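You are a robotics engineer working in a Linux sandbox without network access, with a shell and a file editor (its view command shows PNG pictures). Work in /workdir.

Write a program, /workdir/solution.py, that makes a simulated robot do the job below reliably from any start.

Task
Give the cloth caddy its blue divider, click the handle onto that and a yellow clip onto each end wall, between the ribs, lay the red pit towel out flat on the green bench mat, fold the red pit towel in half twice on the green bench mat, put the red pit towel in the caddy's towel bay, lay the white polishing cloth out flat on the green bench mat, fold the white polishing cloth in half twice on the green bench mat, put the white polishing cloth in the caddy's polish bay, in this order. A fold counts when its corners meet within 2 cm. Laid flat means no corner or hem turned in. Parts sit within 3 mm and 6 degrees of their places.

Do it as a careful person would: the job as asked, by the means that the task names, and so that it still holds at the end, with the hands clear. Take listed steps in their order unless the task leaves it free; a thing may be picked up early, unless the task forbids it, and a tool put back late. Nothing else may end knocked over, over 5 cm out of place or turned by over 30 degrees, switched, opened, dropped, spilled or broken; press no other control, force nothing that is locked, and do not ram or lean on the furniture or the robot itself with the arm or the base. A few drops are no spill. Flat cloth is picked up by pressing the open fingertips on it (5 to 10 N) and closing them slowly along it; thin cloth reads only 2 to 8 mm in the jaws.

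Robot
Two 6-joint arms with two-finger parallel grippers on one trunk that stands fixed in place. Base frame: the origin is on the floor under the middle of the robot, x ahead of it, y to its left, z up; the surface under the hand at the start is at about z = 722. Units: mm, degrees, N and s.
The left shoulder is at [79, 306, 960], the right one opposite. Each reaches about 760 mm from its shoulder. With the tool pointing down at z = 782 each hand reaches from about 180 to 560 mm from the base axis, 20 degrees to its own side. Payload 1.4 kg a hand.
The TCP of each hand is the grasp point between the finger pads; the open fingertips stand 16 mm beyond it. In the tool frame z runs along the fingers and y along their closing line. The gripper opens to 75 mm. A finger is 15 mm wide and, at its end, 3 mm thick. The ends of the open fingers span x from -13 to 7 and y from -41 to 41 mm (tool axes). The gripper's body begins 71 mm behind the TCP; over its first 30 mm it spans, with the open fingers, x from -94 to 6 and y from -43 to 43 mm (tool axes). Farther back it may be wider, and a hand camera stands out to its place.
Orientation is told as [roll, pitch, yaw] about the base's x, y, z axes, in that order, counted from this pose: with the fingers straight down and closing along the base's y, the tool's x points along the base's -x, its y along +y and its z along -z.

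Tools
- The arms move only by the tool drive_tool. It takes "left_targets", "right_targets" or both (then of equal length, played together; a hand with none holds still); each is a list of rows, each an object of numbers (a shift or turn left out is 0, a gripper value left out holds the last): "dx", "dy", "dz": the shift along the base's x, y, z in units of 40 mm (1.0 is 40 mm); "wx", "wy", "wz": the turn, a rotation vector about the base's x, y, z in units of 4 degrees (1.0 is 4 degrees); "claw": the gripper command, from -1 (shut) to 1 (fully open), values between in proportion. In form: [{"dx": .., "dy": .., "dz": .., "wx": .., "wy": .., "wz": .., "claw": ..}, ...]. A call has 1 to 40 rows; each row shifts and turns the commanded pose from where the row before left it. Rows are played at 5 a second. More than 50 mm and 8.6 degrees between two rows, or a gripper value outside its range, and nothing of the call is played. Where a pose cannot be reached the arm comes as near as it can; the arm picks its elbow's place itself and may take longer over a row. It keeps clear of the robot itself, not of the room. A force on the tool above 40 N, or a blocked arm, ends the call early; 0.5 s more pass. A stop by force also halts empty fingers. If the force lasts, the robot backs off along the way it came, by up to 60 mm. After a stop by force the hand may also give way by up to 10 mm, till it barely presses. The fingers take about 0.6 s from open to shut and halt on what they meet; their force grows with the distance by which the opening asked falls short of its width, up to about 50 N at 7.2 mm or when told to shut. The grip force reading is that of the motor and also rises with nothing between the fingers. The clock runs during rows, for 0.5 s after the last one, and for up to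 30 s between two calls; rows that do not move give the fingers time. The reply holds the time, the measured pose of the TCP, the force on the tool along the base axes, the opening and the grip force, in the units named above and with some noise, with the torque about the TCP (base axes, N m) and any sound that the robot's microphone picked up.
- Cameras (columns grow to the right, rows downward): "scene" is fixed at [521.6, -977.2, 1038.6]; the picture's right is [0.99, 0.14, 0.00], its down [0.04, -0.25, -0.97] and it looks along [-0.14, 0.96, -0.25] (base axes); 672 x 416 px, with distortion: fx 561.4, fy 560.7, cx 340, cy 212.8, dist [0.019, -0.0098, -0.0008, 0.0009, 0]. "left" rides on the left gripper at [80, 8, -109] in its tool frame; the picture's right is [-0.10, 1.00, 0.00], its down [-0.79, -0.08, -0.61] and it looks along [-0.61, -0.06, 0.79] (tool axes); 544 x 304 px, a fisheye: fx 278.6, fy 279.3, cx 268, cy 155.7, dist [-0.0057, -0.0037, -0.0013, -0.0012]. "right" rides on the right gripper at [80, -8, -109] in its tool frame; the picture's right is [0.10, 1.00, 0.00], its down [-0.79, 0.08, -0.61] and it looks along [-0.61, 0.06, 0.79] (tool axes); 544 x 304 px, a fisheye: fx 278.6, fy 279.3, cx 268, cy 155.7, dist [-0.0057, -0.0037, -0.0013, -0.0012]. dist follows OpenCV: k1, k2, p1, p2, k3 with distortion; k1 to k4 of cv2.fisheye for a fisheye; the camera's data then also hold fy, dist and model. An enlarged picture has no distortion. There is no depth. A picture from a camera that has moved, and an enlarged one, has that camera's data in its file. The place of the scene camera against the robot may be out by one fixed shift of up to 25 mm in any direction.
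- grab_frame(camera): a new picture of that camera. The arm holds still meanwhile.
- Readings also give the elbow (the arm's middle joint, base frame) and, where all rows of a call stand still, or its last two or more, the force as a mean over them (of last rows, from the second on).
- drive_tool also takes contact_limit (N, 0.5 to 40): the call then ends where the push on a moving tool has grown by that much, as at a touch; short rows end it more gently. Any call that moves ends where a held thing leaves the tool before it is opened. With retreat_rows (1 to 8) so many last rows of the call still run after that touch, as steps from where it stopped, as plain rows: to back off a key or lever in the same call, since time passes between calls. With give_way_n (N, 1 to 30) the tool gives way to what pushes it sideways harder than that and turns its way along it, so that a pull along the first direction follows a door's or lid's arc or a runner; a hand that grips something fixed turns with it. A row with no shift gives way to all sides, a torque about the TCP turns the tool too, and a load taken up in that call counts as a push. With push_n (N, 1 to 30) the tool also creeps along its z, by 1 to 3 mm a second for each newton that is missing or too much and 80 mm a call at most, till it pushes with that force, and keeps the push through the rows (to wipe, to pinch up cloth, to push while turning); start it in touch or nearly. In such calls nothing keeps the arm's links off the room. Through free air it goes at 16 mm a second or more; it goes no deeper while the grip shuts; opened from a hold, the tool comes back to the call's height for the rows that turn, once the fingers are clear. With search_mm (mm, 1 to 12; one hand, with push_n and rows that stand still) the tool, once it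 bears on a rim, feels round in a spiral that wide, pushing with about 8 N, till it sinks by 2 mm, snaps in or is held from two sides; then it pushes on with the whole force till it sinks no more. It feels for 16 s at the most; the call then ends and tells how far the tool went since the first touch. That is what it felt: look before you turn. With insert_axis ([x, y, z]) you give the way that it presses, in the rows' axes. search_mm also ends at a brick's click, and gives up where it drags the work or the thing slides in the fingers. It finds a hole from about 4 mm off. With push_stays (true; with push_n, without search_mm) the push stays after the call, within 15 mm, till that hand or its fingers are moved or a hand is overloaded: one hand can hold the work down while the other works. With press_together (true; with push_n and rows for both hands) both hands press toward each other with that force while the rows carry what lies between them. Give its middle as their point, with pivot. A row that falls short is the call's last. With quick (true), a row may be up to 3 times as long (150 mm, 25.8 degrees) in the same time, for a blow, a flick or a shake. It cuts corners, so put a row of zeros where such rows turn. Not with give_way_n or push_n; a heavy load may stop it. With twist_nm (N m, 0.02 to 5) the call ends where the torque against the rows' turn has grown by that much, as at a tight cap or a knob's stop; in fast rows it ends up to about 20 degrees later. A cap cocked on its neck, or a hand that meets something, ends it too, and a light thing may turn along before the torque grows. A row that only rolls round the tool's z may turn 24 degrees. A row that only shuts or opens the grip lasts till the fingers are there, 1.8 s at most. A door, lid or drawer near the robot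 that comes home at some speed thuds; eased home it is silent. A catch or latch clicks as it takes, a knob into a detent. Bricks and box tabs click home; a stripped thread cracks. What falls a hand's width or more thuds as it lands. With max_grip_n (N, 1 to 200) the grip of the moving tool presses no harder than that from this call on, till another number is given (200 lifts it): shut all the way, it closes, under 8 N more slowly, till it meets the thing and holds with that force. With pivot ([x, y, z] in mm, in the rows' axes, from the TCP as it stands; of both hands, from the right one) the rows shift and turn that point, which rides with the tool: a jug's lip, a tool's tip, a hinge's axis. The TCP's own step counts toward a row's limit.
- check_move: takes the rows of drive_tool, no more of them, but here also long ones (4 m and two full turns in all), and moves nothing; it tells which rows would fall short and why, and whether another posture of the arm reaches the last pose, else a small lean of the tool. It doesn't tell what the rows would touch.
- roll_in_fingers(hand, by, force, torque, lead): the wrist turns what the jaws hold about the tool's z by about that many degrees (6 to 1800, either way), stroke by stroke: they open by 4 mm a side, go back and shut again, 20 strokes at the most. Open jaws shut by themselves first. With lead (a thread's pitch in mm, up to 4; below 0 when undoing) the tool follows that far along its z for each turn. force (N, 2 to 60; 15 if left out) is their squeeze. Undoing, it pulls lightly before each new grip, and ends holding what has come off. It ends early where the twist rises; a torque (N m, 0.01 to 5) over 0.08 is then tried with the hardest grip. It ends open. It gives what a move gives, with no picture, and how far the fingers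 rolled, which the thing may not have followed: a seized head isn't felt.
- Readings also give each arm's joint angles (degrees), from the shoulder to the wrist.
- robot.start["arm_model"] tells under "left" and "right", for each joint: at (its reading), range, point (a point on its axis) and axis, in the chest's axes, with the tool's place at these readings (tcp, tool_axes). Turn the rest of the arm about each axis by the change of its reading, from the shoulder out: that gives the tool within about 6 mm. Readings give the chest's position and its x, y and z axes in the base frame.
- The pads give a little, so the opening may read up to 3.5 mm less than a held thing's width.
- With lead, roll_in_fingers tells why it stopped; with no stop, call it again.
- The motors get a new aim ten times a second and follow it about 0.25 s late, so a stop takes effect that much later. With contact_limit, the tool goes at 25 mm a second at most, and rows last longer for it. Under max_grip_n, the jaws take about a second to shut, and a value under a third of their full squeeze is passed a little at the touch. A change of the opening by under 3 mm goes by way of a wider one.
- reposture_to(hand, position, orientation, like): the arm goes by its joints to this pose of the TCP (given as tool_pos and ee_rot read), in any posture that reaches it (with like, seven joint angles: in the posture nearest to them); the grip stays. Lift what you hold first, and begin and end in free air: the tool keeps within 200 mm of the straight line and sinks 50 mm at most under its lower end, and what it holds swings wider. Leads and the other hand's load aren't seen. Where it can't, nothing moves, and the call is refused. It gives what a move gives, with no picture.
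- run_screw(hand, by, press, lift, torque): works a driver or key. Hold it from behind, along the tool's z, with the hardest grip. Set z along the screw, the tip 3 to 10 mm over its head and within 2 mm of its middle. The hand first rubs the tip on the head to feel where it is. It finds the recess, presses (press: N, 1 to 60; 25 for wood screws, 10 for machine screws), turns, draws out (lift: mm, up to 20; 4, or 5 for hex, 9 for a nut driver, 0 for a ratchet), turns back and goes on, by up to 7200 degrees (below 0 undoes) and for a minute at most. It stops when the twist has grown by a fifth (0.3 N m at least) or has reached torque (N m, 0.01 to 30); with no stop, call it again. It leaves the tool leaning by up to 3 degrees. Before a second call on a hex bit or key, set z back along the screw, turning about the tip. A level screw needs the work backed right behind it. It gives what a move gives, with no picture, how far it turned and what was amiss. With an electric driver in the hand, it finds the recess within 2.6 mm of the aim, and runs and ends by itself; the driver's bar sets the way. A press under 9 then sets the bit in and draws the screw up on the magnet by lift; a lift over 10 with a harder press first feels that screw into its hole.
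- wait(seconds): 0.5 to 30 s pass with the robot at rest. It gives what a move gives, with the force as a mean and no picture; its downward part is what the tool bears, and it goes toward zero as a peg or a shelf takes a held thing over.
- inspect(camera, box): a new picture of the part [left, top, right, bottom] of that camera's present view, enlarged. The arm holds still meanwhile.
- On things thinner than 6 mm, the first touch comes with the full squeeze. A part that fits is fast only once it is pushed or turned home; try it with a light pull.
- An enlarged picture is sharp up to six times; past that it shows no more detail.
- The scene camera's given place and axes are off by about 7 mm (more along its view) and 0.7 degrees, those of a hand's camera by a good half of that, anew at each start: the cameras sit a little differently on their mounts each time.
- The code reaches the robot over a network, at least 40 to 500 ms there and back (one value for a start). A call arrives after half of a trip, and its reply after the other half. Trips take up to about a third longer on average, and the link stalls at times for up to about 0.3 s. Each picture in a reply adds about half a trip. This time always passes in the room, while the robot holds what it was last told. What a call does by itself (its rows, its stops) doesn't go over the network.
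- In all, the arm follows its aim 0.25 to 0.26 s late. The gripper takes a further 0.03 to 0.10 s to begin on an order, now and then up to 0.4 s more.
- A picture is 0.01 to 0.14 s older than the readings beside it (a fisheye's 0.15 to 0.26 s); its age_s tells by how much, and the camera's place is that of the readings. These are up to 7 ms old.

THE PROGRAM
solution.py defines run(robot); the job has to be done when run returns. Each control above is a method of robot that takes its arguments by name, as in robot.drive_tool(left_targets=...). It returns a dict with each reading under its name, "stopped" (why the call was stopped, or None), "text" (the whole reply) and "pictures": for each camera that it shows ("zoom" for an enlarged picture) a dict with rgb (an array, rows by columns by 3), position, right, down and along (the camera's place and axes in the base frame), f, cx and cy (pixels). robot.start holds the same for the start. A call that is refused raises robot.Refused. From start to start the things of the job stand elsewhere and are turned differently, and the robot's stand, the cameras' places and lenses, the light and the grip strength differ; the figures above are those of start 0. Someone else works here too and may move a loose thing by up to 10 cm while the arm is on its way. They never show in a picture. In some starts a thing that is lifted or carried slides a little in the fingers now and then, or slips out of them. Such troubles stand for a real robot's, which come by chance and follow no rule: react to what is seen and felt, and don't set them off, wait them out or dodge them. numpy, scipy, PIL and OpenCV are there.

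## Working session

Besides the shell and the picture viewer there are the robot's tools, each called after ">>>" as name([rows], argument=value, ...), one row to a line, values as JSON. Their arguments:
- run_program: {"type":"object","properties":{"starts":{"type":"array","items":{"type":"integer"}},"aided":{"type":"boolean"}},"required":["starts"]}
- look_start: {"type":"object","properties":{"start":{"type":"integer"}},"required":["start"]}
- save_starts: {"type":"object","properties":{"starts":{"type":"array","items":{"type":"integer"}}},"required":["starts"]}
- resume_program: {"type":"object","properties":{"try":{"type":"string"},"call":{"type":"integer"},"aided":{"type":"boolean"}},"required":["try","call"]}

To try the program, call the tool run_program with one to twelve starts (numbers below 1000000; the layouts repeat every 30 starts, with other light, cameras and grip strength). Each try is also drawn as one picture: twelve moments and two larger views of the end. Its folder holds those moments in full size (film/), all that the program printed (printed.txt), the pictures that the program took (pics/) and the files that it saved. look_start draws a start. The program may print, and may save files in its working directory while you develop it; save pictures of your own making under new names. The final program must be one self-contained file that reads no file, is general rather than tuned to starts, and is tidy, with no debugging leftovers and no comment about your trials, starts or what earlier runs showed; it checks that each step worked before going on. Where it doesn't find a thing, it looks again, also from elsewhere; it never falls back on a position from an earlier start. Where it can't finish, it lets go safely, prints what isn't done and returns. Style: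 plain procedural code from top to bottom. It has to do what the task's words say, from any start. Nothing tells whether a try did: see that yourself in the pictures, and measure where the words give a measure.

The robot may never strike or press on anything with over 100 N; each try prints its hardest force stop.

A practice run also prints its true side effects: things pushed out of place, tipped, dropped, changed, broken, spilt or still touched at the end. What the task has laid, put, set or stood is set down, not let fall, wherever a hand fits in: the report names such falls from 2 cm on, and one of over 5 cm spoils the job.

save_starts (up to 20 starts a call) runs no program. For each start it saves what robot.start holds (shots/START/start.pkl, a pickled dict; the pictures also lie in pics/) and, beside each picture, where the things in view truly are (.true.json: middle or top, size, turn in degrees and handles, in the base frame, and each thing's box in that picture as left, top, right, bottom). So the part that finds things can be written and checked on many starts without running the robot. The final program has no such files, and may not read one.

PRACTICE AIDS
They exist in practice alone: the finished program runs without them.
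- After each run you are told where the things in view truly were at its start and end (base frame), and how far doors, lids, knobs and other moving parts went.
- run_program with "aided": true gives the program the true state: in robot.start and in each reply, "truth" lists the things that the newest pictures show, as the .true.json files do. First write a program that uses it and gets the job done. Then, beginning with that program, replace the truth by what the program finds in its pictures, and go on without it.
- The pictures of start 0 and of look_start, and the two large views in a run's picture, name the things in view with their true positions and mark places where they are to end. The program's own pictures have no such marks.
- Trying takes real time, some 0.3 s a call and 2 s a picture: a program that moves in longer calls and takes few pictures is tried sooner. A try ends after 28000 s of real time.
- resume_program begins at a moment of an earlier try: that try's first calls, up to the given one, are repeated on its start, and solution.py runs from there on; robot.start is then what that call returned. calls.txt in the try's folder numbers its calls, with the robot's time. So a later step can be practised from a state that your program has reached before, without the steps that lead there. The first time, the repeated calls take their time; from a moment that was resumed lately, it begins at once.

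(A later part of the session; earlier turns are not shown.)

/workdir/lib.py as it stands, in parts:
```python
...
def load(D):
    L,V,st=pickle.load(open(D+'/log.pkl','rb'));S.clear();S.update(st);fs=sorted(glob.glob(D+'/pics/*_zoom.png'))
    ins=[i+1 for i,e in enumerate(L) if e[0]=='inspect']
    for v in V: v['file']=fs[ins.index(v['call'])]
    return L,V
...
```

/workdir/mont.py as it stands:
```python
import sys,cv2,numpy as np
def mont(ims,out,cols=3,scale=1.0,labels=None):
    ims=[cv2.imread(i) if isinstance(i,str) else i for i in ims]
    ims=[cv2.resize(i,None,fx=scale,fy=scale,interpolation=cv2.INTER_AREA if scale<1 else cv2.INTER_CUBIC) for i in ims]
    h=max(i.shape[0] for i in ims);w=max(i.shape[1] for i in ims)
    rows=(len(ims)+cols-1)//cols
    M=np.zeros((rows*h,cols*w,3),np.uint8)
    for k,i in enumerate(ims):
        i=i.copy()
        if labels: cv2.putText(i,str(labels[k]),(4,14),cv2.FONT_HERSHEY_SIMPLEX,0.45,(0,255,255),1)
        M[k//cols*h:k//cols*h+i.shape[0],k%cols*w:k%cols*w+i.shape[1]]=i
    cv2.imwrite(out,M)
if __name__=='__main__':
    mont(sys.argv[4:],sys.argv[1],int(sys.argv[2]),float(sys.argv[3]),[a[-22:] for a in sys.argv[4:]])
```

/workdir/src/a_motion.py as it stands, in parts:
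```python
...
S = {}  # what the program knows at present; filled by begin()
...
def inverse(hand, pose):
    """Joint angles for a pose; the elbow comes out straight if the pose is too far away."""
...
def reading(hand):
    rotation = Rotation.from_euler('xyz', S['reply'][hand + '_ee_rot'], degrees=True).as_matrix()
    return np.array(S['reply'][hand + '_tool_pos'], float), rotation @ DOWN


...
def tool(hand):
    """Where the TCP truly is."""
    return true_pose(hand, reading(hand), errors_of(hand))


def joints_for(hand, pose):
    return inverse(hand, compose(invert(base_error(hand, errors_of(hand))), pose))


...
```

>>> run_program(starts=[1,7,8,10,13,17,21,29], aided=true)

```text
start 1: the program ran to its end; ended at 417 s after 210 calls; force stops 0; side effects: none; picture: runs/008_start1/film.png
truly, at the start (base frame, mm): blue divider middle [575.0, -150.0, 757.0], turned -90.0 degrees; carrying handle middle [285.0, 43.0, 736.0], turned -90.0 degrees; yellow label clip middle [347.0, 64.0, 735.0], turned 147.0 degrees; yellow label clip middle [362.0, 5.0, 735.0], turned -90.0 degrees; red pit towel middle [607.0, -461.0, 740.0], its own corners [[581.0, -412.0, 726.0], [517.0, -519.0, 725.0], [729.0, -517.0, 727.0], [652.0, -339.0, 726.0]], 44% lying open; green bench mat top [385.0, -225.0, 724.0], turned -90.0 degrees; caddy's towel bay top [499.0, 43.0, 726.0], turned -90.0 degrees; white polishing cloth middle [372.0, -487.0, 737.0], its own corners [[312.0, -423.0, 723.0], [294.0, -476.0, 736.0], [440.0, -542.0, 723.0], [450.0, -437.0, 723.0]], 26% lying open; caddy's polish bay top [321.0, 43.0, 726.0], turned -90.0 degrees; cloth caddy middle [410.0, 43.0, 744.0], turned -90.0 degrees; green club t-shirt middle [367.0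, 307.0, 748.0], its own corners (two of the hem, then the upper outer ends) [[474.0, 255.0, 724.0], [379.0, 350.0, 724.0], [376.0, 319.0, 728.0], [411.0, 218.0, 723.0]], the middle of its top edge [301.0, 322.0, 726.0], 22% lying open
truly, at the end (base frame, mm): blue divider middle [411.0, 42.0, 757.0], turned -90.0 degrees; carrying handle middle [411.0, 42.0, 788.0], turned -90.0 degrees; yellow label clip middle [578.0, 43.0, 735.0], turned 94.0 degrees; yellow label clip middle [233.0, 43.0, 761.0], turned -90.0 degrees; red pit towel middle [607.0, -461.0, 740.0], its own corners [[581.0, -412.0, 726.0], [517.0, -519.0, 725.0], [729.0, -517.0, 727.0], [652.0, -339.0, 726.0]], 44% lying open; green bench mat top [385.0, -225.0, 724.0], turned -90.0 degrees; caddy's towel bay top [500.0, 43.0, 726.0], turned -90.0 degrees; white polishing cloth middle [372.0, -487.0, 737.0], its own corners [[312.0, -423.0, 723.0], [294.0, -476.0, 736.0], [440.0, -542.0, 723.0], [450.0, -437.0, 723.0]], 26% lying open; caddy's polish bay top [322.0, 43.0, 726.0], turned -90.0 degrees; cloth caddy middle [411.0, 43.0, 744.0], turned -90.0 degrees; green club t-shirt middle [367.0, 307.0, 748.0], its own corners (two of the hem, then the upper outer ends) [[474.0, 255.0, 724.0], [379.0, 350.0, 724.0], [376.0, 319.0, 728.0], [411.0, 218.0, 723.0]], the middle of its top edge [301.0, 322.0, 726.0], 22% lying open; folded blue t-shirt middle [638.0, 314.0, 753.0], turned -89.0 degrees; folded blue t-shirt middle [635.0, 318.0, 732.0], turned -91.0 degrees

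start 7: the program ran to its end; ended at 219 s after 117 calls; force stops 0; side effects: caddy divider is still touched; picture: runs/008_start7/film.png
truly, at the start (base frame, mm): blue divider middle [575.0, -100.0, 757.0], turned -90.0 degrees; carrying handle middle [288.0, 76.0, 736.0], turned -16.0 degrees; yellow label clip middle [363.0, 91.0, 735.0], turned -122.0 degrees; yellow label clip middle [368.0, 32.0, 735.0], turned -1.0 degrees; red pit towel middle [594.0, -452.0, 738.0], its own corners [[523.0, -432.0, 725.0], [518.0, -535.0, 731.0], [710.0, -531.0, 726.0], [622.0, -299.0, 726.0]], 51% lying open; green bench mat top [385.0, -175.0, 724.0], turned -90.0 degrees; caddy's towel bay top [499.0, 93.0, 726.0], turned -90.0 degrees; white polishing cloth middle [303.0, -438.0, 738.0], its own corners [[223.0, -394.0, 727.0], [225.0, -476.0, 737.0], [374.0, -443.0, 723.0], [337.0, -343.0, 723.0]], 27% lying open; caddy's polish bay top [321.0, 93.0, 726.0], turned -90.0 degrees; green club t-shirt middle [367.0, 357.0, 748.0], its own corners (two of the hem, then the upper outer ends) [[474.0, 305.0, 724.0], [379.0, 400.0, 724.0], [376.0, 369.0, 728.0], [411.0, 268.0, 723.0]], the middle of its top edge [301.0, 372.0, 726.0], 22% lying open; folded blue t-shirt middle [638.0, 364.0, 753.0], turned -89.0 degrees; folded blue t-shirt middle [635.0, 368.0, 732.0], turned -91.0 degrees; cloth caddy middle [410.0, 93.0, 744.0], turned -90.0 degrees
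truly, at the end (base frame, mm): blue divider middle [406.0, 93.0, 807.0], turned -89.0 degrees; carrying handle middle [288.0, 77.0, 736.0], turned -16.0 degrees; yellow label clip middle [363.0, 92.0, 735.0], turned -122.0 degrees; yellow label clip middle [368.0, 33.0, 735.0], turned -1.0 degrees; red pit towel middle [594.0, -452.0, 738.0], its own corners [[523.0, -432.0, 725.0], [518.0, -535.0, 731.0], [710.0, -531.0, 726.0], [622.0, -299.0, 726.0]], 51% lying open; green bench mat top [385.0, -175.0, 724.0], turned -90.0 degrees; caddy's towel bay top [499.0, 94.0, 726.0], turned -90.0 degrees; white polishing cloth middle [303.0, -438.0, 738.0], its own corners [[223.0, -394.0, 727.0], [225.0, -476.0, 737.0], [374.0, -443.0, 723.0], [337.0, -343.0, 723.0]], 27% lying open; caddy's polish bay top [321.0, 94.0, 726.0], turned -90.0 degrees; cloth caddy middle [410.0, 94.0, 744.0], turned -90.0 degrees; green club t-shirt middle [367.0, 357.0, 748.0], its own corners (two of the hem, then the upper outer ends) [[474.0, 305.0, 724.0], [379.0, 400.0, 724.0], [376.0, 369.0, 728.0], [411.0, 268.0, 723.0]], the middle of its top edge [301.0, 372.0, 726.0], 22% lying open; folded blue t-shirt middle [638.0, 364.0, 753.0], turned -89.0 degrees; folded blue t-shirt middle [635.0, 368.0, 732.0], turned -91.0 degrees

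start 8: the program ran to its end; ended at 252 s after 121 calls; force stops 0; side effects: caddy divider is still touched; picture: runs/008_start8/film.png
truly, at the start (base frame, mm): blue divider middle [625.0, -100.0, 757.0], turned -90.0 degrees; carrying handle middle [326.0, 102.0, 736.0], turned -132.0 degrees; yellow label clip middle [445.0, 120.0, 735.0], turned 1.0 degrees; yellow label clip middle [429.0, 57.0, 735.0], turned -141.0 degrees; red pit towel middle [643.0, -384.0, 739.0], its own corners [[559.0, -367.0, 725.0], [568.0, -465.0, 727.0], [742.0, -366.0, 725.0], [659.0, -233.0, 727.0]], 49% lying open; green bench mat top [435.0, -175.0, 724.0], turned -90.0 degrees; caddy's towel bay top [549.0, 93.0, 726.0], turned -90.0 degrees; white polishing cloth middle [357.0, -440.0, 739.0], its own corners [[278.0, -388.0, 725.0], [279.0, -447.0, 742.0], [429.0, -476.0, 723.0], [417.0, -370.0, 723.0]], 26% lying open; caddy's polish bay top [371.0, 93.0, 726.0], turned -90.0 degrees; green club t-shirt middle [418.0, 356.0, 748.0], its own corners (two of the hem, then the upper outer ends) [[524.0, 305.0, 724.0], [429.0, 400.0, 724.0], [426.0, 369.0, 728.0], [461.0, 267.0, 723.0]], the middle of its top edge [352.0, 372.0, 726.0], 22% lying open; folded blue t-shirt middle [688.0, 364.0, 753.0], turned -89.0 degrees; folded blue t-shirt middle [685.0, 367.0, 732.0], turned -91.0 degrees; cloth caddy middle [460.0, 93.0, 744.0], turned -90.0 degrees
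truly, at the end (base frame, mm): blue divider middle [455.0, 93.0, 806.0], turned -90.0 degrees; carrying handle middle [288.0, 180.0, 736.0], turned -120.0 degrees; yellow label clip middle [341.0, -53.0, 733.0], turned 0.0 degrees; yellow label clip middle [397.0, 156.0, 735.0], turned -129.0 degrees; red pit towel middle [643.0, -384.0, 739.0], its own corners [[559.0, -367.0, 725.0], [568.0, -465.0, 727.0], [742.0, -366.0, 725.0], [659.0, -233.0, 727.0]], 49% lying open; green bench mat top [435.0, -175.0, 724.0], turned -90.0 degrees; caddy's towel bay top [508.0, 214.0, 726.0], turned -79.0 degrees; white polishing cloth middle [357.0, -440.0, 739.0], its own corners [[278.0, -388.0, 725.0], [279.0, -447.0, 742.0], [429.0, -476.0, 723.0], [417.0, -370.0, 723.0]], 26% lying open; caddy's polish bay top [333.0, 181.0, 726.0], turned -79.0 degrees; cloth caddy middle [421.0, 197.0, 744.0], turned -79.0 degrees; green club t-shirt middle [411.0, 371.0, 748.0], its own corners (two of the hem, then the upper outer ends) [[516.0, 316.0, 724.0], [428.0, 405.0, 724.0], [423.0, 379.0, 728.0], [445.0, 309.0, 724.0]], the middle of its top edge [348.0, 376.0, 726.0], 19% lying open; folded blue t-shirt middle [689.0, 389.0, 753.0], turned -106.0 degrees; folded blue t-shirt middle [686.0, 384.0, 732.0], turned -106.0 degrees

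start 10: the program ran to its end; ended at 269 s after 166 calls; force stops 0; side effects: none; picture: runs/008_start10/film.png
truly, at the start (base frame, mm): blue divider middle [625.0, -150.0, 757.0], turned -90.0 degrees; carrying handle middle [335.0, 43.0, 736.0], turned -90.0 degrees; yellow label clip middle [400.0, 38.0, 735.0], turned 175.0 degrees; yellow label clip middle [397.0, -13.0, 735.0], turned 123.0 degrees; red pit towel middle [610.0, -511.0, 739.0], its own corners [[532.0, -491.0, 725.0], [528.0, -587.0, 731.0], [708.0, -521.0, 725.0], [645.0, -365.0, 726.0]], 46% lying open; green bench mat top [435.0, -225.0, 724.0], turned -90.0 degrees; caddy's towel bay top [549.0, 43.0, 726.0], turned -90.0 degrees; white polishing cloth middle [364.0, -480.0, 740.0], its own corners [[276.0, -434.0, 737.0], [281.0, -496.0, 737.0], [442.0, -506.0, 723.0], [418.0, -391.0, 723.0]], 27% lying open; caddy's polish bay top [371.0, 43.0, 726.0], turned -90.0 degrees; green club t-shirt middle [417.0, 307.0, 748.0], its own corners (two of the hem, then the upper outer ends) [[524.0, 255.0, 724.0], [429.0, 350.0, 724.0], [426.0, 319.0, 728.0], [461.0, 218.0, 723.0]], the middle of its top edge [351.0, 322.0, 726.0], 22% lying open; folded blue t-shirt middle [688.0, 314.0, 753.0], turned -89.0 degrees; folded blue t-shirt middle [685.0, 318.0, 732.0], turned -91.0 degrees; cloth caddy middle [460.0, 43.0, 744.0], turned -90.0 degrees
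truly, at the end (base frame, mm): blue divider middle [460.0, 42.0, 757.0], turned -90.0 degrees; carrying handle middle [460.0, 42.0, 788.0], turned -90.0 degrees; yellow label clip middle [400.0, 38.0, 735.0], turned 175.0 degrees; yellow label clip middle [397.0, -13.0, 735.0], turned 123.0 degrees; red pit towel middle [610.0, -511.0, 739.0], its own corners [[532.0, -491.0, 725.0], [528.0, -587.0, 731.0], [708.0, -521.0, 725.0], [645.0, -365.0, 726.0]], 46% lying open; green bench mat top [435.0, -225.0, 724.0], turned -90.0 degrees; caddy's towel bay top [549.0, 43.0, 726.0], turned -90.0 degrees; white polishing cloth middle [364.0, -480.0, 740.0], its own corners [[276.0, -434.0, 737.0], [281.0, -496.0, 737.0], [442.0, -506.0, 723.0], [418.0, -391.0, 723.0]], 27% lying open; caddy's polish bay top [371.0, 43.0, 726.0], turned -90.0 degrees; cloth caddy middle [460.0, 43.0, 744.0], turned -90.0 degrees; green club t-shirt middle [417.0, 307.0, 748.0], its own corners (two of the hem, then the upper outer ends) [[524.0, 255.0, 724.0], [429.0, 350.0, 724.0], [426.0, 319.0, 728.0], [461.0, 218.0, 723.0]], the middle of its top edge [351.0, 322.0, 726.0], 22% lying open; folded blue t-shirt middle [688.0, 314.0, 753.0], turned -89.0 degrees; folded blue t-shirt middle [685.0, 318.0, 732.0], turned -91.0 degrees

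start 13: the program ran to its end; ended at 214 s after 131 calls; force stops 0; side effects: caddy divider is still touched; picture: runs/008_start13/film.png
truly, at the start (base frame, mm): blue divider middle [625.0, -100.0, 757.0], turned -90.0 degrees; carrying handle middle [324.0, 75.0, 736.0], turned -90.0 degrees; yellow label clip middle [412.0, 131.0, 735.0], turned -90.0 degrees; yellow label clip middle [395.0, 52.0, 735.0], turned 71.0 degrees; red pit towel middle [594.0, -380.0, 739.0], its own corners [[513.0, -352.0, 725.0], [510.0, -450.0, 728.0], [698.0, -388.0, 725.0], [633.0, -233.0, 727.0]], 48% lying open; green bench mat top [435.0, -175.0, 724.0], turned -90.0 degrees; caddy's towel bay top [549.0, 93.0, 726.0], turned -90.0 degrees; white polishing cloth middle [353.0, -447.0, 739.0], its own corners [[283.0, -389.0, 738.0], [277.0, -461.0, 737.0], [426.0, -479.0, 723.0], [381.0, -353.0, 723.0]], 24% lying open; caddy's polish bay top [371.0, 93.0, 726.0], turned -90.0 degrees; green club t-shirt middle [418.0, 356.0, 748.0], its own corners (two of the hem, then the upper outer ends) [[524.0, 305.0, 724.0], [429.0, 400.0, 724.0], [426.0, 369.0, 728.0], [461.0, 267.0, 723.0]], the middle of its top edge [352.0, 372.0, 726.0], 22% lying open; folded blue t-shirt middle [688.0, 364.0, 753.0], turned -89.0 degrees; folded blue t-shirt middle [685.0, 367.0, 732.0], turned -91.0 degrees; cloth caddy middle [460.0, 93.0, 744.0], turned -90.0 degrees
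truly, at the end (base frame, mm): blue divider middle [457.0, 95.0, 807.0], turned -90.0 degrees; carrying handle middle [300.0, 134.0, 736.0], turned -76.0 degrees; yellow label clip middle [372.0, 210.0, 735.0], turned -76.0 degrees; yellow label clip middle [375.0, 129.0, 735.0], turned 85.0 degrees; red pit towel middle [594.0, -380.0, 739.0], its own corners [[513.0, -352.0, 725.0], [510.0, -450.0, 728.0], [698.0, -388.0, 725.0], [633.0, -233.0, 727.0]], 48% lying open; green bench mat top [435.0, -175.0, 724.0], turned -90.0 degrees; caddy's towel bay top [514.0, 207.0, 726.0], turned -76.0 degrees; white polishing cloth middle [353.0, -447.0, 739.0], its own corners [[283.0, -389.0, 738.0], [277.0, -461.0, 737.0], [426.0, -479.0, 723.0], [381.0, -353.0, 723.0]], 24% lying open; caddy's polish bay top [341.0, 164.0, 726.0], turned -76.0 degrees; cloth caddy middle [428.0, 185.0, 744.0], turned -76.0 degrees; green club t-shirt middle [413.0, 365.0, 748.0], its own corners (two of the hem, then the upper outer ends) [[518.0, 309.0, 724.0], [429.0, 400.0, 724.0], [425.0, 373.0, 729.0], [446.0, 299.0, 724.0]], the middle of its top edge [349.0, 374.0, 726.0], 20% lying open; folded blue t-shirt middle [689.0, 388.0, 753.0], turned -104.0 degrees; folded blue t-shirt middle [685.0, 382.0, 732.0], turned -104.0 degrees

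start 17: the program ran to its end; ended at 179 s after 105 calls; force stops 0; side effects: caddy divider is still touched; picture: runs/008_start17/film.png
truly, at the start (base frame, mm): blue divider middle [675.0, -100.0, 757.0], turned -90.0 degrees; carrying handle middle [385.0, 93.0, 736.0], turned -90.0 degrees; yellow label clip middle [444.0, 110.0, 735.0], turned 76.0 degrees; yellow label clip middle [444.0, 49.0, 735.0], turned -61.0 degrees; red pit towel middle [667.0, -418.0, 738.0], its own corners [[597.0, -383.0, 725.0], [585.0, -501.0, 727.0], [770.0, -434.0, 725.0], [707.0, -272.0, 727.0]], 47% lying open; green bench mat top [485.0, -175.0, 724.0], turned -90.0 degrees; caddy's towel bay top [599.0, 93.0, 726.0], turned -90.0 degrees; white polishing cloth middle [445.0, -463.0, 740.0], its own corners [[356.0, -418.0, 741.0], [363.0, -482.0, 737.0], [518.0, -490.0, 723.0], [494.0, -371.0, 723.0]], 26% lying open; caddy's polish bay top [421.0, 93.0, 726.0], turned -90.0 degrees; green club t-shirt middle [468.0, 356.0, 748.0], its own corners (two of the hem, then the upper outer ends) [[574.0, 305.0, 724.0], [479.0, 400.0, 724.0], [476.0, 369.0, 728.0], [511.0, 267.0, 723.0]], the middle of its top edge [402.0, 372.0, 726.0], 22% lying open; folded blue t-shirt middle [738.0, 364.0, 753.0], turned -89.0 degrees; folded blue t-shirt middle [735.0, 367.0, 732.0], turned -91.0 degrees; cloth caddy middle [510.0, 93.0, 744.0], turned -90.0 degrees
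truly, at the end (base frame, mm): blue divider middle [504.0, 94.0, 804.0], turned -90.0 degrees; carrying handle middle [348.0, 179.0, 736.0], turned -79.0 degrees; yellow label clip middle [402.0, 208.0, 735.0], turned 87.0 degrees; yellow label clip middle [414.0, 148.0, 735.0], turned -50.0 degrees; red pit towel middle [667.0, -418.0, 738.0], its own corners [[597.0, -383.0, 725.0], [585.0, -501.0, 727.0], [770.0, -434.0, 725.0], [707.0, -272.0, 727.0]], 47% lying open; green bench mat top [485.0, -175.0, 724.0], turned -90.0 degrees; caddy's towel bay top [557.0, 220.0, 726.0], turned -79.0 degrees; white polishing cloth middle [445.0, -463.0, 740.0], its own corners [[356.0, -418.0, 741.0], [363.0, -482.0, 737.0], [518.0, -490.0, 723.0], [494.0, -371.0, 723.0]], 26% lying open; caddy's polish bay top [382.0, 187.0, 726.0], turned -79.0 degrees; cloth caddy middle [470.0, 204.0, 744.0], turned -79.0 degrees; green club t-shirt middle [459.0, 376.0, 748.0], its own corners (two of the hem, then the upper outer ends) [[564.0, 322.0, 724.0], [475.0, 410.0, 724.0], [471.0, 383.0, 729.0], [494.0, 315.0, 724.0]], the middle of its top edge [395.0, 379.0, 726.0], 19% lying open; folded blue t-shirt middle [740.0, 393.0, 753.0], turned -107.0 degrees; folded blue t-shirt middle [737.0, 389.0, 732.0], turned -107.0 degrees

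start 21: the program ran to its end; ended at 336 s after 194 calls; force stops 0; side effects: none; picture: runs/008_start21/film.png
truly, at the start (base frame, mm): blue divider middle [575.0, -150.0, 757.0], turned -90.0 degrees; carrying handle middle [306.0, 29.0, 736.0], turned -142.0 degrees; yellow label clip middle [362.0, 81.0, 735.0], turned -90.0 degrees; yellow label clip middle [378.0, -27.0, 735.0], turned -38.0 degrees; red pit towel middle [580.0, -441.0, 737.0], its own corners [[505.0, -424.0, 725.0], [506.0, -526.0, 730.0], [704.0, -513.0, 727.0], [608.0, -287.0, 727.0]], 53% lying open; green bench mat top [385.0, -225.0, 724.0], turned -90.0 degrees; caddy's towel bay top [499.0, 43.0, 726.0], turned -90.0 degrees; white polishing cloth middle [342.0, -482.0, 739.0], its own corners [[251.0, -441.0, 734.0], [265.0, -498.0, 739.0], [415.0, -512.0, 723.0], [393.0, -391.0, 724.0]], 25% lying open; caddy's polish bay top [321.0, 43.0, 726.0], turned -90.0 degrees; green club t-shirt middle [367.0, 307.0, 748.0], its own corners (two of the hem, then the upper outer ends) [[474.0, 255.0, 724.0], [379.0, 350.0, 724.0], [376.0, 319.0, 728.0], [411.0, 218.0, 723.0]], the middle of its top edge [301.0, 322.0, 726.0], 22% lying open; folded blue t-shirt middle [638.0, 314.0, 753.0], turned -89.0 degrees; folded blue t-shirt middle [635.0, 318.0, 732.0], turned -91.0 degrees; cloth caddy middle [410.0, 43.0, 744.0], turned -90.0 degrees
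truly, at the end (base frame, mm): blue divider middle [410.0, 45.0, 757.0], turned -89.0 degrees; carrying handle middle [410.0, 45.0, 788.0], turned 91.0 degrees; yellow label clip middle [232.0, 43.0, 761.0], turned -89.0 degrees; yellow label clip middle [603.0, 42.0, 731.0], turned -81.0 degrees; red pit towel middle [580.0, -441.0, 737.0], its own corners [[505.0, -424.0, 725.0], [506.0, -526.0, 730.0], [704.0, -513.0, 727.0], [608.0, -287.0, 727.0]], 53% lying open; green bench mat top [385.0, -225.0, 724.0], turned -90.0 degrees; caddy's towel bay top [498.0, 47.0, 726.0], turned -89.0 degrees; white polishing cloth middle [342.0, -482.0, 739.0], its own corners [[251.0, -441.0, 734.0], [265.0, -498.0, 739.0], [415.0, -512.0, 723.0], [393.0, -391.0, 724.0]], 25% lying open; caddy's polish bay top [320.0, 44.0, 726.0], turned -89.0 degrees; cloth caddy middle [409.0, 46.0, 744.0], turned -89.0 degrees; green club t-shirt middle [367.0, 307.0, 748.0], its own corners (two of the hem, then the upper outer ends) [[474.0, 255.0, 724.0], [379.0, 350.0, 724.0], [376.0, 319.0, 728.0], [411.0, 218.0, 723.0]], the middle of its top edge [301.0, 322.0, 726.0], 22% lying open; folded blue t-shirt middle [638.0, 314.0, 753.0], turned -89.0 degrees; folded blue t-shirt middle [635.0, 318.0, 732.0], turned -91.0 degrees

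start 29: the program ran to its end; ended at 192 s after 100 calls; force stops 0; side effects: tee green was pushed out of place; caddy divider is still touched; picture: runs/008_start29/film.png
truly, at the start (base frame, mm): blue divider middle [675.0, -150.0, 757.0], turned -90.0 degrees; carrying handle middle [372.0, 44.0, 736.0], turned -93.0 degrees; yellow label clip middle [462.0, 81.0, 735.0], turned -90.0 degrees; yellow label clip middle [462.0, 5.0, 735.0], turned -90.0 degrees; red pit towel middle [635.0, -517.0, 739.0], its own corners [[559.0, -485.0, 725.0], [549.0, -585.0, 730.0], [741.0, -541.0, 725.0], [686.0, -376.0, 727.0]], 46% lying open; green bench mat top [485.0, -225.0, 724.0], turned -90.0 degrees; caddy's towel bay top [599.0, 43.0, 726.0], turned -90.0 degrees; white polishing cloth middle [416.0, -490.0, 740.0], its own corners [[330.0, -437.0, 746.0], [343.0, -491.0, 742.0], [487.0, -530.0, 723.0], [468.0, -404.0, 723.0]], 25% lying open; caddy's polish bay top [421.0, 43.0, 726.0], turned -90.0 degrees; green club t-shirt middle [467.0, 307.0, 748.0], its own corners (two of the hem, then the upper outer ends) [[574.0, 255.0, 724.0], [479.0, 350.0, 724.0], [476.0, 319.0, 728.0], [511.0, 218.0, 723.0]], the middle of its top edge [401.0, 322.0, 726.0], 22% lying open; folded blue t-shirt middle [738.0, 314.0, 753.0], turned -89.0 degrees; folded blue t-shirt middle [735.0, 318.0, 732.0], turned -91.0 degrees; cloth caddy middle [510.0, 43.0, 744.0], turned -90.0 degrees
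truly, at the end (base frame, mm): blue divider middle [505.0, 43.0, 804.0], turned -90.0 degrees; carrying handle middle [322.0, 162.0, 736.0], turned -81.0 degrees; yellow label clip middle [402.0, 219.0, 735.0], turned -78.0 degrees; yellow label clip middle [418.0, 145.0, 735.0], turned -78.0 degrees; red pit towel middle [635.0, -517.0, 739.0], its own corners [[559.0, -485.0, 725.0], [549.0, -585.0, 730.0], [741.0, -541.0, 725.0], [686.0, -376.0, 727.0]], 46% lying open; green bench mat top [485.0, -225.0, 724.0], turned -90.0 degrees; caddy's towel bay top [543.0, 212.0, 726.0], turned -78.0 degrees; white polishing cloth middle [416.0, -490.0, 740.0], its own corners [[330.0, -437.0, 746.0], [343.0, -491.0, 742.0], [487.0, -530.0, 723.0], [468.0, -404.0, 723.0]], 25% lying open; caddy's polish bay top [369.0, 175.0, 726.0], turned -78.0 degrees; cloth caddy middle [456.0, 193.0, 744.0], turned -78.0 degrees; green club t-shirt middle [442.0, 357.0, 748.0], its own corners (two of the hem, then the upper outer ends) [[549.0, 311.0, 724.0], [457.0, 391.0, 724.0], [454.0, 366.0, 729.0], [479.0, 302.0, 723.0]], the middle of its top edge [379.0, 354.0, 726.0], 19% lying open; folded blue t-shirt middle [743.0, 359.0, 753.0], turned -117.0 degrees; folded blue t-shirt middle [740.0, 364.0, 732.0], turned -117.0 degrees
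```

```bash
cd /workdir; cut -c1-130 runs/008_start1/log.txt | sed -n '/===== div/,$p' | grep -v ' spot ' | sed 's/  */ /g'
```

```text
34 ===== divider 0 66.5
37 fit divider 1.0 err [ 0.6 0.0 -0.3] -0.02 tilt 0 0.01
37 carry right divider cost 0.0 w 70.0 tilt 36.0 [ 0.0 2.3 13.8] [408.2 44.8 757.0]
40 fit divider 1.0 err [ 0.9 1.3 -0.2] 0.19 tilt 0 0.11
41 settle True 1 [-0.8 0.2 -0.8]
42 at grip [-1.1 -0.2 1.2]
43 closed 69.0
46 fit divider 0.93 err [ 1.2 -1.2 1.2] -0.41 tilt 1 1.21
47 locate {'mat': 1.0, 'caddy': 0.84}
52 settle False 5 [-2.0 0.8 -3.4]
52 above divider felt [-2.0 0.8 40.6] true [-3.0 -0.0 41.0] 0.0 2
53 lower 0.0 [-0.4 3.2 37.9] [0.1, 0.6, 6.5]
53 stuck divider felt [-0.3 3.3 38.0] true [-1.0 3.0 39.0] 0.0 1
55 lower 0.0 [ 1.5 0.1 25.6] [-0.3, -1.7, 1.8]
56 lower 0.0 [ 1.6 0.4 18.4] [0.7, 0.3, 1.4]
57 lower 0.0 [ 1.4 0.5 11.2] [0.2, -0.2, 1.7]
58 lower 0.0 [1.8 0.2 4.6] [-0.3, -1.3, 2.3]
59 lower 0.0 [1.4 1.0 3.2] [0.4, -0.6, 2.4]
60 lower 8 [-0.9 2.4 -1.7] [1.6, 1.2, 10.6]
61 lower 18 [-3.4 1.5 -4.7] [-0.6, 0.3, 20.2]
61 pushed divider felt [-3.4 1.5 -4.7] true [0.0 1.0 0.0] 0.0 1
62 released divider felt 0 true [ 0.0 -1.0 0.0] 0.0 0
65 settle False 3 [1.4 3.6 3.5]
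66 lower 0.0 [0.0 0.7 2.2] [1.9, 1.0, 5.2]
67 lower 0.0 [0.0 0.8 2.1] [3.0, 1.4, 6.2]
68 lower 22 [-3.7 -0.3 -4.1] [1.8, 1.8, 25.1]
69 pressed divider felt 0 true [0.0 0.0 0.0] 0.0 0
69 ===== handle 0 136.5
74 fit clip 0.98 err [ 0.6 0.3 -0.1] -0.99 tilt 0 0.0
74 fit clip 0.97 err [-0.5 -0.1 0.3] 0.38 tilt 0 0.0
74 fit handle 0.96 err [ 0.7 -0.1 -0.7] -0.99 tilt 0 0.0
74 carry left handle cost 0.0 w 20.0 tilt -0.0 [-3.0 0.0 -4.0] [409.0 45.3 782.0]
77 fit handle 0.67 err [-0.1 -0.8 -1.7] -0.48 tilt 0 0.04
79 settle True 2 [ 1.1 0.1 -1.4]
80 at grip [-0.6 -0.1 0.0]
81 closed 18.9
84 fit handle 0.16 err [ 0.9 -3.8 -1.5] -0.24 tilt 12 11.93
86 locate {'mat': 0.97, 'caddy': 0.88}
91 settle False 5 [-2.9 3.9 -3.9]
91 above handle felt [-2.9 3.9 16.1] true [-4.9 4.3 17.0] 0.0 2
92 lower 0.0 [-1.5 2.0 15.3] [0.3, 0.8, 3.6]
92 stuck handle felt [-1.6 2.1 15.3] true [-3.9 3.3 17.0] 0.0 2
94 lower 0.0 [ 0.6 -1.2 6.7] [0.8, 0.8, 3.2]
95 TEXT mount>insert>lower ['heard: snap']
95 lower 8 [-0.4 -1.6 3.8] [0.8, -0.7, 11.3]
96 lower 18 [-1.5 -1.9 2.2] [2.2, -1.6, 22.1]
96 pushed handle felt [-1.3 -1.7 2.2] true [-1.9 0.3 6.0] 0.0 1
97 released handle felt 0 true [-0.9 0.3 6.0] 0.0 0
100 settle False 3 [2.4 3.1 5.1]
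101 lower 0.0 [1.6 2.7 8.7] [5.3, 1.6, 13.6]
102 lower 22 [-0.6 3.9 1.1] [-0.9, 5.4, 31.2]
103 pressed handle felt 0 true [ 0.0 -1.0 6.0] 0.0 0
103 ===== clip -1 211.1
108 fit clip 0.94 err [ 0.6 0.4 -0.1] -1.26 tilt 0 0.0
108 fit clip 0.98 err [-0.6 -0.0 0.3] 0.42 tilt 0 0.0
108 carry left clip cost 0.58 w 11.0 tilt -0.0 [-3.0 0.0 -4.0] [231.1 45.7 760.0]
111 fit clip 0.49 err [-0.8 0.5 0.1] 0.82 tilt 0 0.01
114 settle True 3 [-0.2 1.0 0.2]
115 at grip [-1.3 1.6 0.8]
116 closed 10.1
119 fit clip 0.5 err [-1.2 -0.4 -0.8] -0.02 tilt 0 0.71
120 locate {'mat': 0.97, 'caddy': 0.96}
125 settle False 5 [-1.0 0.8 -0.6]
125 above clip felt [-1.0 0.8 18.4] true [-2.3 1.1 20.0] 0.0 1
126 lower 0.0 [-1.1 1.0 13.1] [0.9, -0.2, 5.9]
127 lower 0.0 [-0.8 0.8 12.7] [0.2, 0.4, 10.1]
127 stuck clip felt [-0.8 0.8 12.8] true [-2.3 0.1 15.0] 0.0 1
129 lower 0.0 [ 1.4 -0.2 0.7] [1.7, 0.4, 4.5]
130 TEXT mount>insert>lower ['heard: snap']
130 lower 8 [ 1.3 -0.1 -0.8] [0.9, -1.0, 11.4]
131 lower 18 [ 0.9 -0.2 -1.5] [0.1, 2.6, 20.2]
131 pushed clip felt [ 0.9 -0.3 -1.6] true [-0.3 0.1 1.0] 0.0 0
132 released clip felt 0 true [-0.3 0.1 1.0] 0.0 0
135 settle False 3 [ 2.2 -2.4 -0.3]
136 lower 0.0 [ 1.9 -2.3 3.5] [3.7, -1.7, 8.7]
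137 lower 22 [ 1.7 -2.4 1.6] [0.0, 2.8, 27.2]
138 pressed clip felt 0 true [-0.5 0.0 1.0] 0.0 0
138 ===== clip 1 281.8
143 fit clip 0.97 err [ 0.6 0.3 -0.2] -1.31 tilt 0 0.0
143 carry left clip cost 7.83 w 36.0 tilt 34.0 [0.0 2.0 0.7] [586.0 45.8 760.0]
146 fit clip 1.0 err [-0.2 4.0 0.4] -1.37 tilt 0 0.01
148 settle True 2 [0.7 1.0 0.7]
149 at grip [0.1 1.1 0.3]
150 closed 35.1
153 fit clip 0.58 err [2.2 2.9 1.5] -1.39 tilt 1 1.27
154 locate {'mat': 1.0, 'caddy': 0.69}
159 settle False 5 [-1.6 -3.6 -1.4]
159 above clip felt [-1.6 -3.6 17.6] true [-2.0 -5.2 17.0] 1.0 1
160 lower 0.0 [ 0.2 -4.1 14.9] [-0.5, -0.7, 2.1]
160 stuck clip felt [ 0.3 -4.2 14.9] true [-0.0 -5.2 15.0] 2.0 2
162 lower 0.0 [ 3.7 -2.7 14.7] [3.6, -1.9, 5.1]
165 fit clip 0.58 err [1.8 2.7 0.2] -1.08 tilt 1 1.19
166 locate {'mat': 1.0, 'caddy': 0.61}
171 settle False 5 [-3.8 -3.2 0.8]
171 above clip felt [-3.8 -3.2 19.8] true [-4.0 -5.2 20.0] 0.0 1
172 lower 0.0 [-0.3 -4.9 16.5] [0.4, 0.2, 1.2]
173 lower 0.0 [ 0.5 -4.8 13.8] [1.2, -0.5, 2.5]
173 stuck clip felt [ 0.7 -5.0 13.9] true [ 1.0 -7.2 14.0] 1.0 2
175 lower 0.0 [ 4.3 -3.1 14.5] [3.0, -1.8, 5.0]
178 fit clip 0.58 err [1.1 3.1 0.2] -0.05 tilt 1 1.24
179 locate {'mat': 1.0, 'caddy': 0.68}
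184 settle False 5 [-1.2 1.0 -4.3]
184 above clip felt [-1.2 1.0 14.7] true [-1.0 -1.2 14.0] 1.0 1
185 lower 0.0 [ 0.1 1.2 10.1] [0.4, 0.6, 3.6]
186 lower 0.0 [0.1 0.9 9.8] [-4.5, 3.0, 4.4]
187 lower 8 [-0.5 0.5 7.9] [-1.8, 1.0, 13.3]
188 TEXT mount>insert>lower ['stopped in row 4 (left hand): the arm was blocked (hand on something outside); the commanded pose is
188 lower 18 [-0.5 0.4 8.9] [0.3, 0.2, 5.3]
188 pushed clip felt [-0.3 0.6 8.9] true [-0.0 -1.2 10.0] 1.0 2
191 fit clip 0.58 err [0.2 4.0 0.1] 0.42 tilt 2 2.54
192 locate {'mat': 1.0, 'caddy': 0.65}
197 settle False 5 [-6.6 4.7 -4.6]
197 above clip felt [-6.6 4.7 14.4] true [-6.0 1.8 14.0] 0.0 1
198 lower 0.0 [-6.1 0.9 8.5] [-3.0, 2.2, 3.0]
199 lower 0.0 [-6.1 0.6 8.1] [-6.4, 2.6, 5.8]
200 lower 8 [-7.1 0.4 6.7] [-7.7, 4.1, 13.4]
201 lower 18 [-8.4 -0.8 4.4] [-6.6, 2.8, 24.8]
201 pushed clip felt [-9.0 -0.5 4.3] true [-6.0 -2.2 9.0] 0.0 1
202 released clip felt 0 true [ -9.0 -0.2 -25.0] 4.0 0
205 settle False 3 [-1.4 1.6 -3.7]
206 lower 0.0 [-1.4 1.4 0.1] [-3.1, 2.1, 0.0]
207 TEXT mount>press_home>lower ['stopped in row 4 (left hand): the arm was blocked (hand on something outside); the commanded pos
207 lower 22 [-3.5 1.0 -3.9] [1.5, -0.4, 4.3]
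208 pressed clip felt 0 true [-10.5 0.0 -25.0] 4.0 0
210 END sim 416.2 real 676.88 cpu 4.91
```

```bash
cd /workdir; for s in 29 7; do echo == $s; cut -c1-130 runs/008_start$s/log.txt | sed -n '/ closed/,$p' | head -32 | sed 's/  */ /g'; done
```

```text
== 29
49 closed 69.1
52 fit divider 1.0 err [-13.2 133.7 -0.7] 11.53 tilt 7 6.97
53 locate {'mat': 1.0, 'caddy': 0.11}
58 settle False 5 [-0.3 1.4 0.7]
58 above divider felt [-0.3 1.4 44.7] true [ 19.5 -155.9 44.0] -12.0 1
59 lower 0.0 [ 0.8 2.4 39.4] [0.1, -0.5, 1.8]
60 lower 0.0 [ 3.0 4.0 38.4] [-0.5, -0.1, 2.8]
60 stuck divider felt [ 3.2 4.2 38.6] true [ 24.2 -152.8 38.0] -12.0 2
62 lower 0.0 [ 3.2 5.5 37.9] [0.9, 0.0, 3.8]
65 fit divider 0.96 err [-18.8 157.0 0.1] 11.95 tilt 2 1.41
66 locate {'mat': 1.0, 'caddy': 0.09}
68 settle True 2 [ 0.4 -0.1 -0.4]
68 above divider felt [ 0.4 -0.1 43.6] true [ 20.2 -157.1 43.0] -12.0 1
69 lower 0.0 [ 2.6 1.7 39.4] [0.4, -0.2, 3.5]
70 lower 0.0 [ 4.3 3.2 38.6] [0.1, -1.7, 3.5]
70 stuck divider felt [ 4.6 3.4 38.8] true [ 25.0 -154.0 38.0] -12.0 2
72 lower 0.0 [ 5.9 3.2 38.2] [1.1, -0.2, 3.4]
75 fit divider 0.96 err [-18.4 156.8 -0.8] 11.8 tilt 2 1.57
76 locate {'mat': 1.0, 'caddy': 0.09}
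77 settle True 1 [-0.8 0.1 0.5]
77 above divider felt [-0.8 0.1 44.5] true [ 18.3 -156.7 44.0] -12.0 1
78 lower 0.0 [ 0.8 1.5 39.8] [1.0, -1.0, 2.5]
79 lower 0.0 [ 2.4 2.9 38.8] [0.6, 0.3, 2.9]
79 stuck divider felt [ 2.5 3.1 38.9] true [ 23.2 -152.6 38.0] -12.0 2
81 lower 0.0 [ 2.0 4.6 38.5] [-0.2, -0.3, 3.5]
84 fit divider 0.97 err [-19.1 155.7 -0.6] 11.82 tilt 1 1.14
85 locate {'mat': 1.0, 'caddy': 0.09}
86 settle True 1 [ 0.4 -0.5 1.3]
86 above divider felt [ 0.4 -0.5 45.3] true [ 19.5 -155.9 45.0] -12.0 1
87 lower 0.0 [ 0.2 0.6 39.5] [0.0, 0.1, 2.1]
88 lower 0.0 [ 3.0 2.9 38.6] [-0.5, -0.9, 4.0]
88 stuck divider felt [ 3.2 3.2 38.8] true [ 24.2 -152.8 38.0] -12.0 2
== 7
44 closed 69.0
47 fit divider 0.94 err [ 4.8 -3.5 1.4] -0.62 tilt 1 1.26
48 locate {'mat': 0.3, 'caddy': 0.11}
53 settle False 5 [ 1.0 -3.2 -2.2]
53 above divider felt [ 1.0 -3.2 41.8] true [-2.0 -1.1 41.0] 0.0 3
54 lower 0.0 [ 0.4 -1.4 40.8] [0.0, 1.6, 5.1]
54 stuck divider felt [ 0.7 -1.7 41.0] true [-2.0 -0.1 40.0] 0.0 1
56 lower 0.0 [ 2.3 -0.4 38.2] [-0.2, -1.2, 3.0]
59 fit divider 0.98 err [ 2.8 -2.0 2.0] -0.2 tilt 3 0.48
60 locate {'mat': 0.3, 'caddy': 0.26}
65 settle True 5 [-0.1 0.7 -0.4]
65 above divider felt [-0.1 0.7 43.6] true [-3.0 1.9 42.0] 0.0 3
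66 lower 0.0 [-0.1 0.7 41.6] [1.5, 3.0, 4.9]
66 stuck divider felt [ 0.2 0.6 41.7] true [-3.0 2.9 41.0] 0.0 1
68 lower 0.0 [ 0.7 2.4 43.9] [2.0, 2.7, 2.4]
71 fit divider 0.96 err [ 2.6 -1.3 0.9] -0.96 tilt 3 1.45
72 locate {'mat': 1.0, 'caddy': 0.43}
77 settle False 5 [ 0.6 1.0 -0.4]
77 above divider felt [ 0.6 1.0 43.6] true [-3.0 2.9 42.0] 1.0 2
78 lower 0.0 [ 2.5 2.3 38.8] [-0.1, 0.2, 1.9]
79 lower 0.0 [ 3.5 4.6 37.6] [0.7, 0.0, 2.9]
79 stuck divider felt [ 3.8 4.9 37.7] true [ 1.0 6.9 37.0] 0.0 2
81 lower 0.0 [ 2.2 3.3 37.7] [-0.7, -1.4, 1.8]
84 fit divider 0.89 err [ 1.9 -0.7 1.8] 0.01 tilt 2 1.36
85 locate {'mat': 1.0, 'caddy': 0.91}
90 settle False 5 [ 0.2 -1.1 0.3]
90 above divider felt [ 0.2 -1.1 44.3] true [-2.0 -0.1 45.0] 1.0 1
91 lower 0.0 [-0.0 2.7 40.1] [1.4, 0.1, 2.1]
92 lower 0.0 [ 0.4 3.9 36.4] [1.9, 0.4, 1.9]
93 lower 0.0 [ 1.3 5.0 35.9] [0.5, -0.7, 2.6]
93 stuck divider felt [ 1.6 5.3 36.0] true [ 0.0 5.9 37.0] 0.0 2
95 lower 0.0 [-0.0 4.7 36.7] [0.2, -0.7, 1.4]
```

```bash
cd /workdir; cat > t17.py <<'E'
exec(open('/workdir/lib.py').read())
np.set_printoptions(precision=2)
for D,h,a,b in(('008_start1','left',154,159),('008_start1','left',166,171),('008_start1','left',86,91),('008_start1','left',120,125),('008_start7','right',72,77)):
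    L,V=load('runs/'+D);print(D)
    for i in range(a,b):
        n,k,d,cmd,who,t,g,cal=L[i]
        if n!='drive_tool':continue
        S['reply']=d;S['command']=cmd;S['calibration']=cal
        q=inverse(h,reading(h));c=inverse(h,cmd[h]);miss=joints_for(h,g[h])-joints_for(h,tool(h))
        print(i,len(k[h+'_targets']),'c-q',c-q,'miss',miss,round(d['time_s']-L[i-1][2].get('time_s',0),1))
E
python3 t17.py
```

```text
008_start1
154 6 c-q [-0.32  1.30  1.02 -1.21 -0.54 -0.41] miss [ 0.03  0.26  0.12 -0.46  0.19  0.26] 311.9
155 6 c-q [-0.14  1.09  1.31 -0.99 -0.65 -0.58] miss [ 0.25 -0.17  0.31  0.15 -0.08 -0.15] 2.1
156 6 c-q [-0.10  0.95  1.41 -1.27 -0.51 -0.36] miss [ 0.10 -0.17  0.15 -0.26  0.13  0.23] 2.1
157 6 c-q [-0.40  0.63  1.19 -1.01 -0.11 -0.63] miss [-0.39 -0.34 -0.20  0.23  0.49 -0.27] 2.1
158 6 c-q [-0.17  0.61  1.08 -0.80 -0.59 -0.58] miss [ 0.23 -0.07 -0.14  0.24 -0.48  0.02] 2.2
008_start1
166 6 c-q [-0.13  1.27  1.25 -1.34 -0.54 -0.36] miss [ 0.29  0.23  0.34 -0.59  0.18  0.33] 334.7
167 6 c-q [-0.26  1.68  0.52 -0.81 -0.41 -0.62] miss [-0.14  0.45 -0.68  0.44  0.17 -0.24] 2.1
168 6 c-q [-0.16  0.94  1.69 -1.35 -0.58 -0.23] miss [ 0.11 -0.68  1.08 -0.47 -0.15  0.42] 2.1
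169 6 c-q [-0.44  0.55  1.03 -0.48 -0.05 -0.99] miss [-0.34 -0.48 -0.51  0.80  0.59 -0.76] 2.2
170 6 c-q [-0.22  0.96  0.87 -1.13 -0.62 -0.30] miss [ 0.23  0.34 -0.23 -0.53 -0.58  0.62] 2.0
008_start1
86 6 c-q [-0.25  0.98  0.53 -1.25  0.55 -0.50] miss [ 0.12 -0.06 -0.37 -0.48 -0.17  0.16] 174.3
87 6 c-q [-0.35  1.20 -0.20 -0.37  0.51 -0.57] miss [-0.11  0.21 -0.87  0.81 -0.07 -0.05] 2.0
88 6 c-q [-0.29  1.01  1.03 -0.45  0.42 -0.35] miss [ 0.06 -0.16  1.18  0.03 -0.11  0.24] 2.1
89 6 c-q [-0.25  0.49  1.85 -1.04  0.73 -0.46] miss [ 0.05 -0.55  1.00 -0.59  0.31 -0.09] 2.1
90 6 c-q [-0.49  0.67  0.53 -0.54  0.37 -0.53] miss [-0.28  0.11 -1.17  0.42 -0.33 -0.09] 2.1
008_start1
120 6 c-q [-0.37  1.27  0.44 -0.60  0.49 -0.46] miss [-0.04  0.23 -0.47  0.16 -0.24  0.21] 244.2
121 6 c-q [-0.51  0.78  0.44 -0.05  0.55 -0.49] miss [-0.17 -0.46 -0.07  0.64  0.03 -0.00] 2.1
122 6 c-q [-0.42  0.56  0.91 -0.29  0.63 -0.46] miss [ 0.07 -0.29  0.46 -0.19  0.08  0.03] 2.1
123 6 c-q [-0.18  1.01  0.96 -0.61  0.60 -0.15] miss [ 0.33  0.40  0.12 -0.37 -0.02  0.40] 2.1
124 6 c-q [-0.16  0.90  0.80 -0.59  0.56 -0.26] miss [ 0.08 -0.05 -0.14 -0.03 -0.05 -0.10] 2.1
008_start7
72 6 c-q [ 0.38  1.06  0.87 -1.22  0.92  0.66] miss [ 0.05  0.02 -0.03 -0.49  0.20  0.00] 135.1
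73 6 c-q [ 0.39  0.97  1.59 -1.53  0.86  0.67] miss [ 0.02 -0.09  0.71 -0.39 -0.04  0.01] 2.1
74 6 c-q [ 0.44  0.86  1.46 -1.72  1.14  0.47] miss [ 0.06 -0.12 -0.02 -0.24  0.28 -0.20] 2.1
75 6 c-q [ 0.21  0.86  0.87 -1.52  0.42  0.50] miss [-0.27 -0.02 -0.59  0.16 -0.69 -0.00] 2.0
76 6 c-q [ 0.36  0.76  1.09 -1.35  1.00  0.66] miss [ 0.15 -0.10  0.12  0.19  0.49  0.17] 2.1
```

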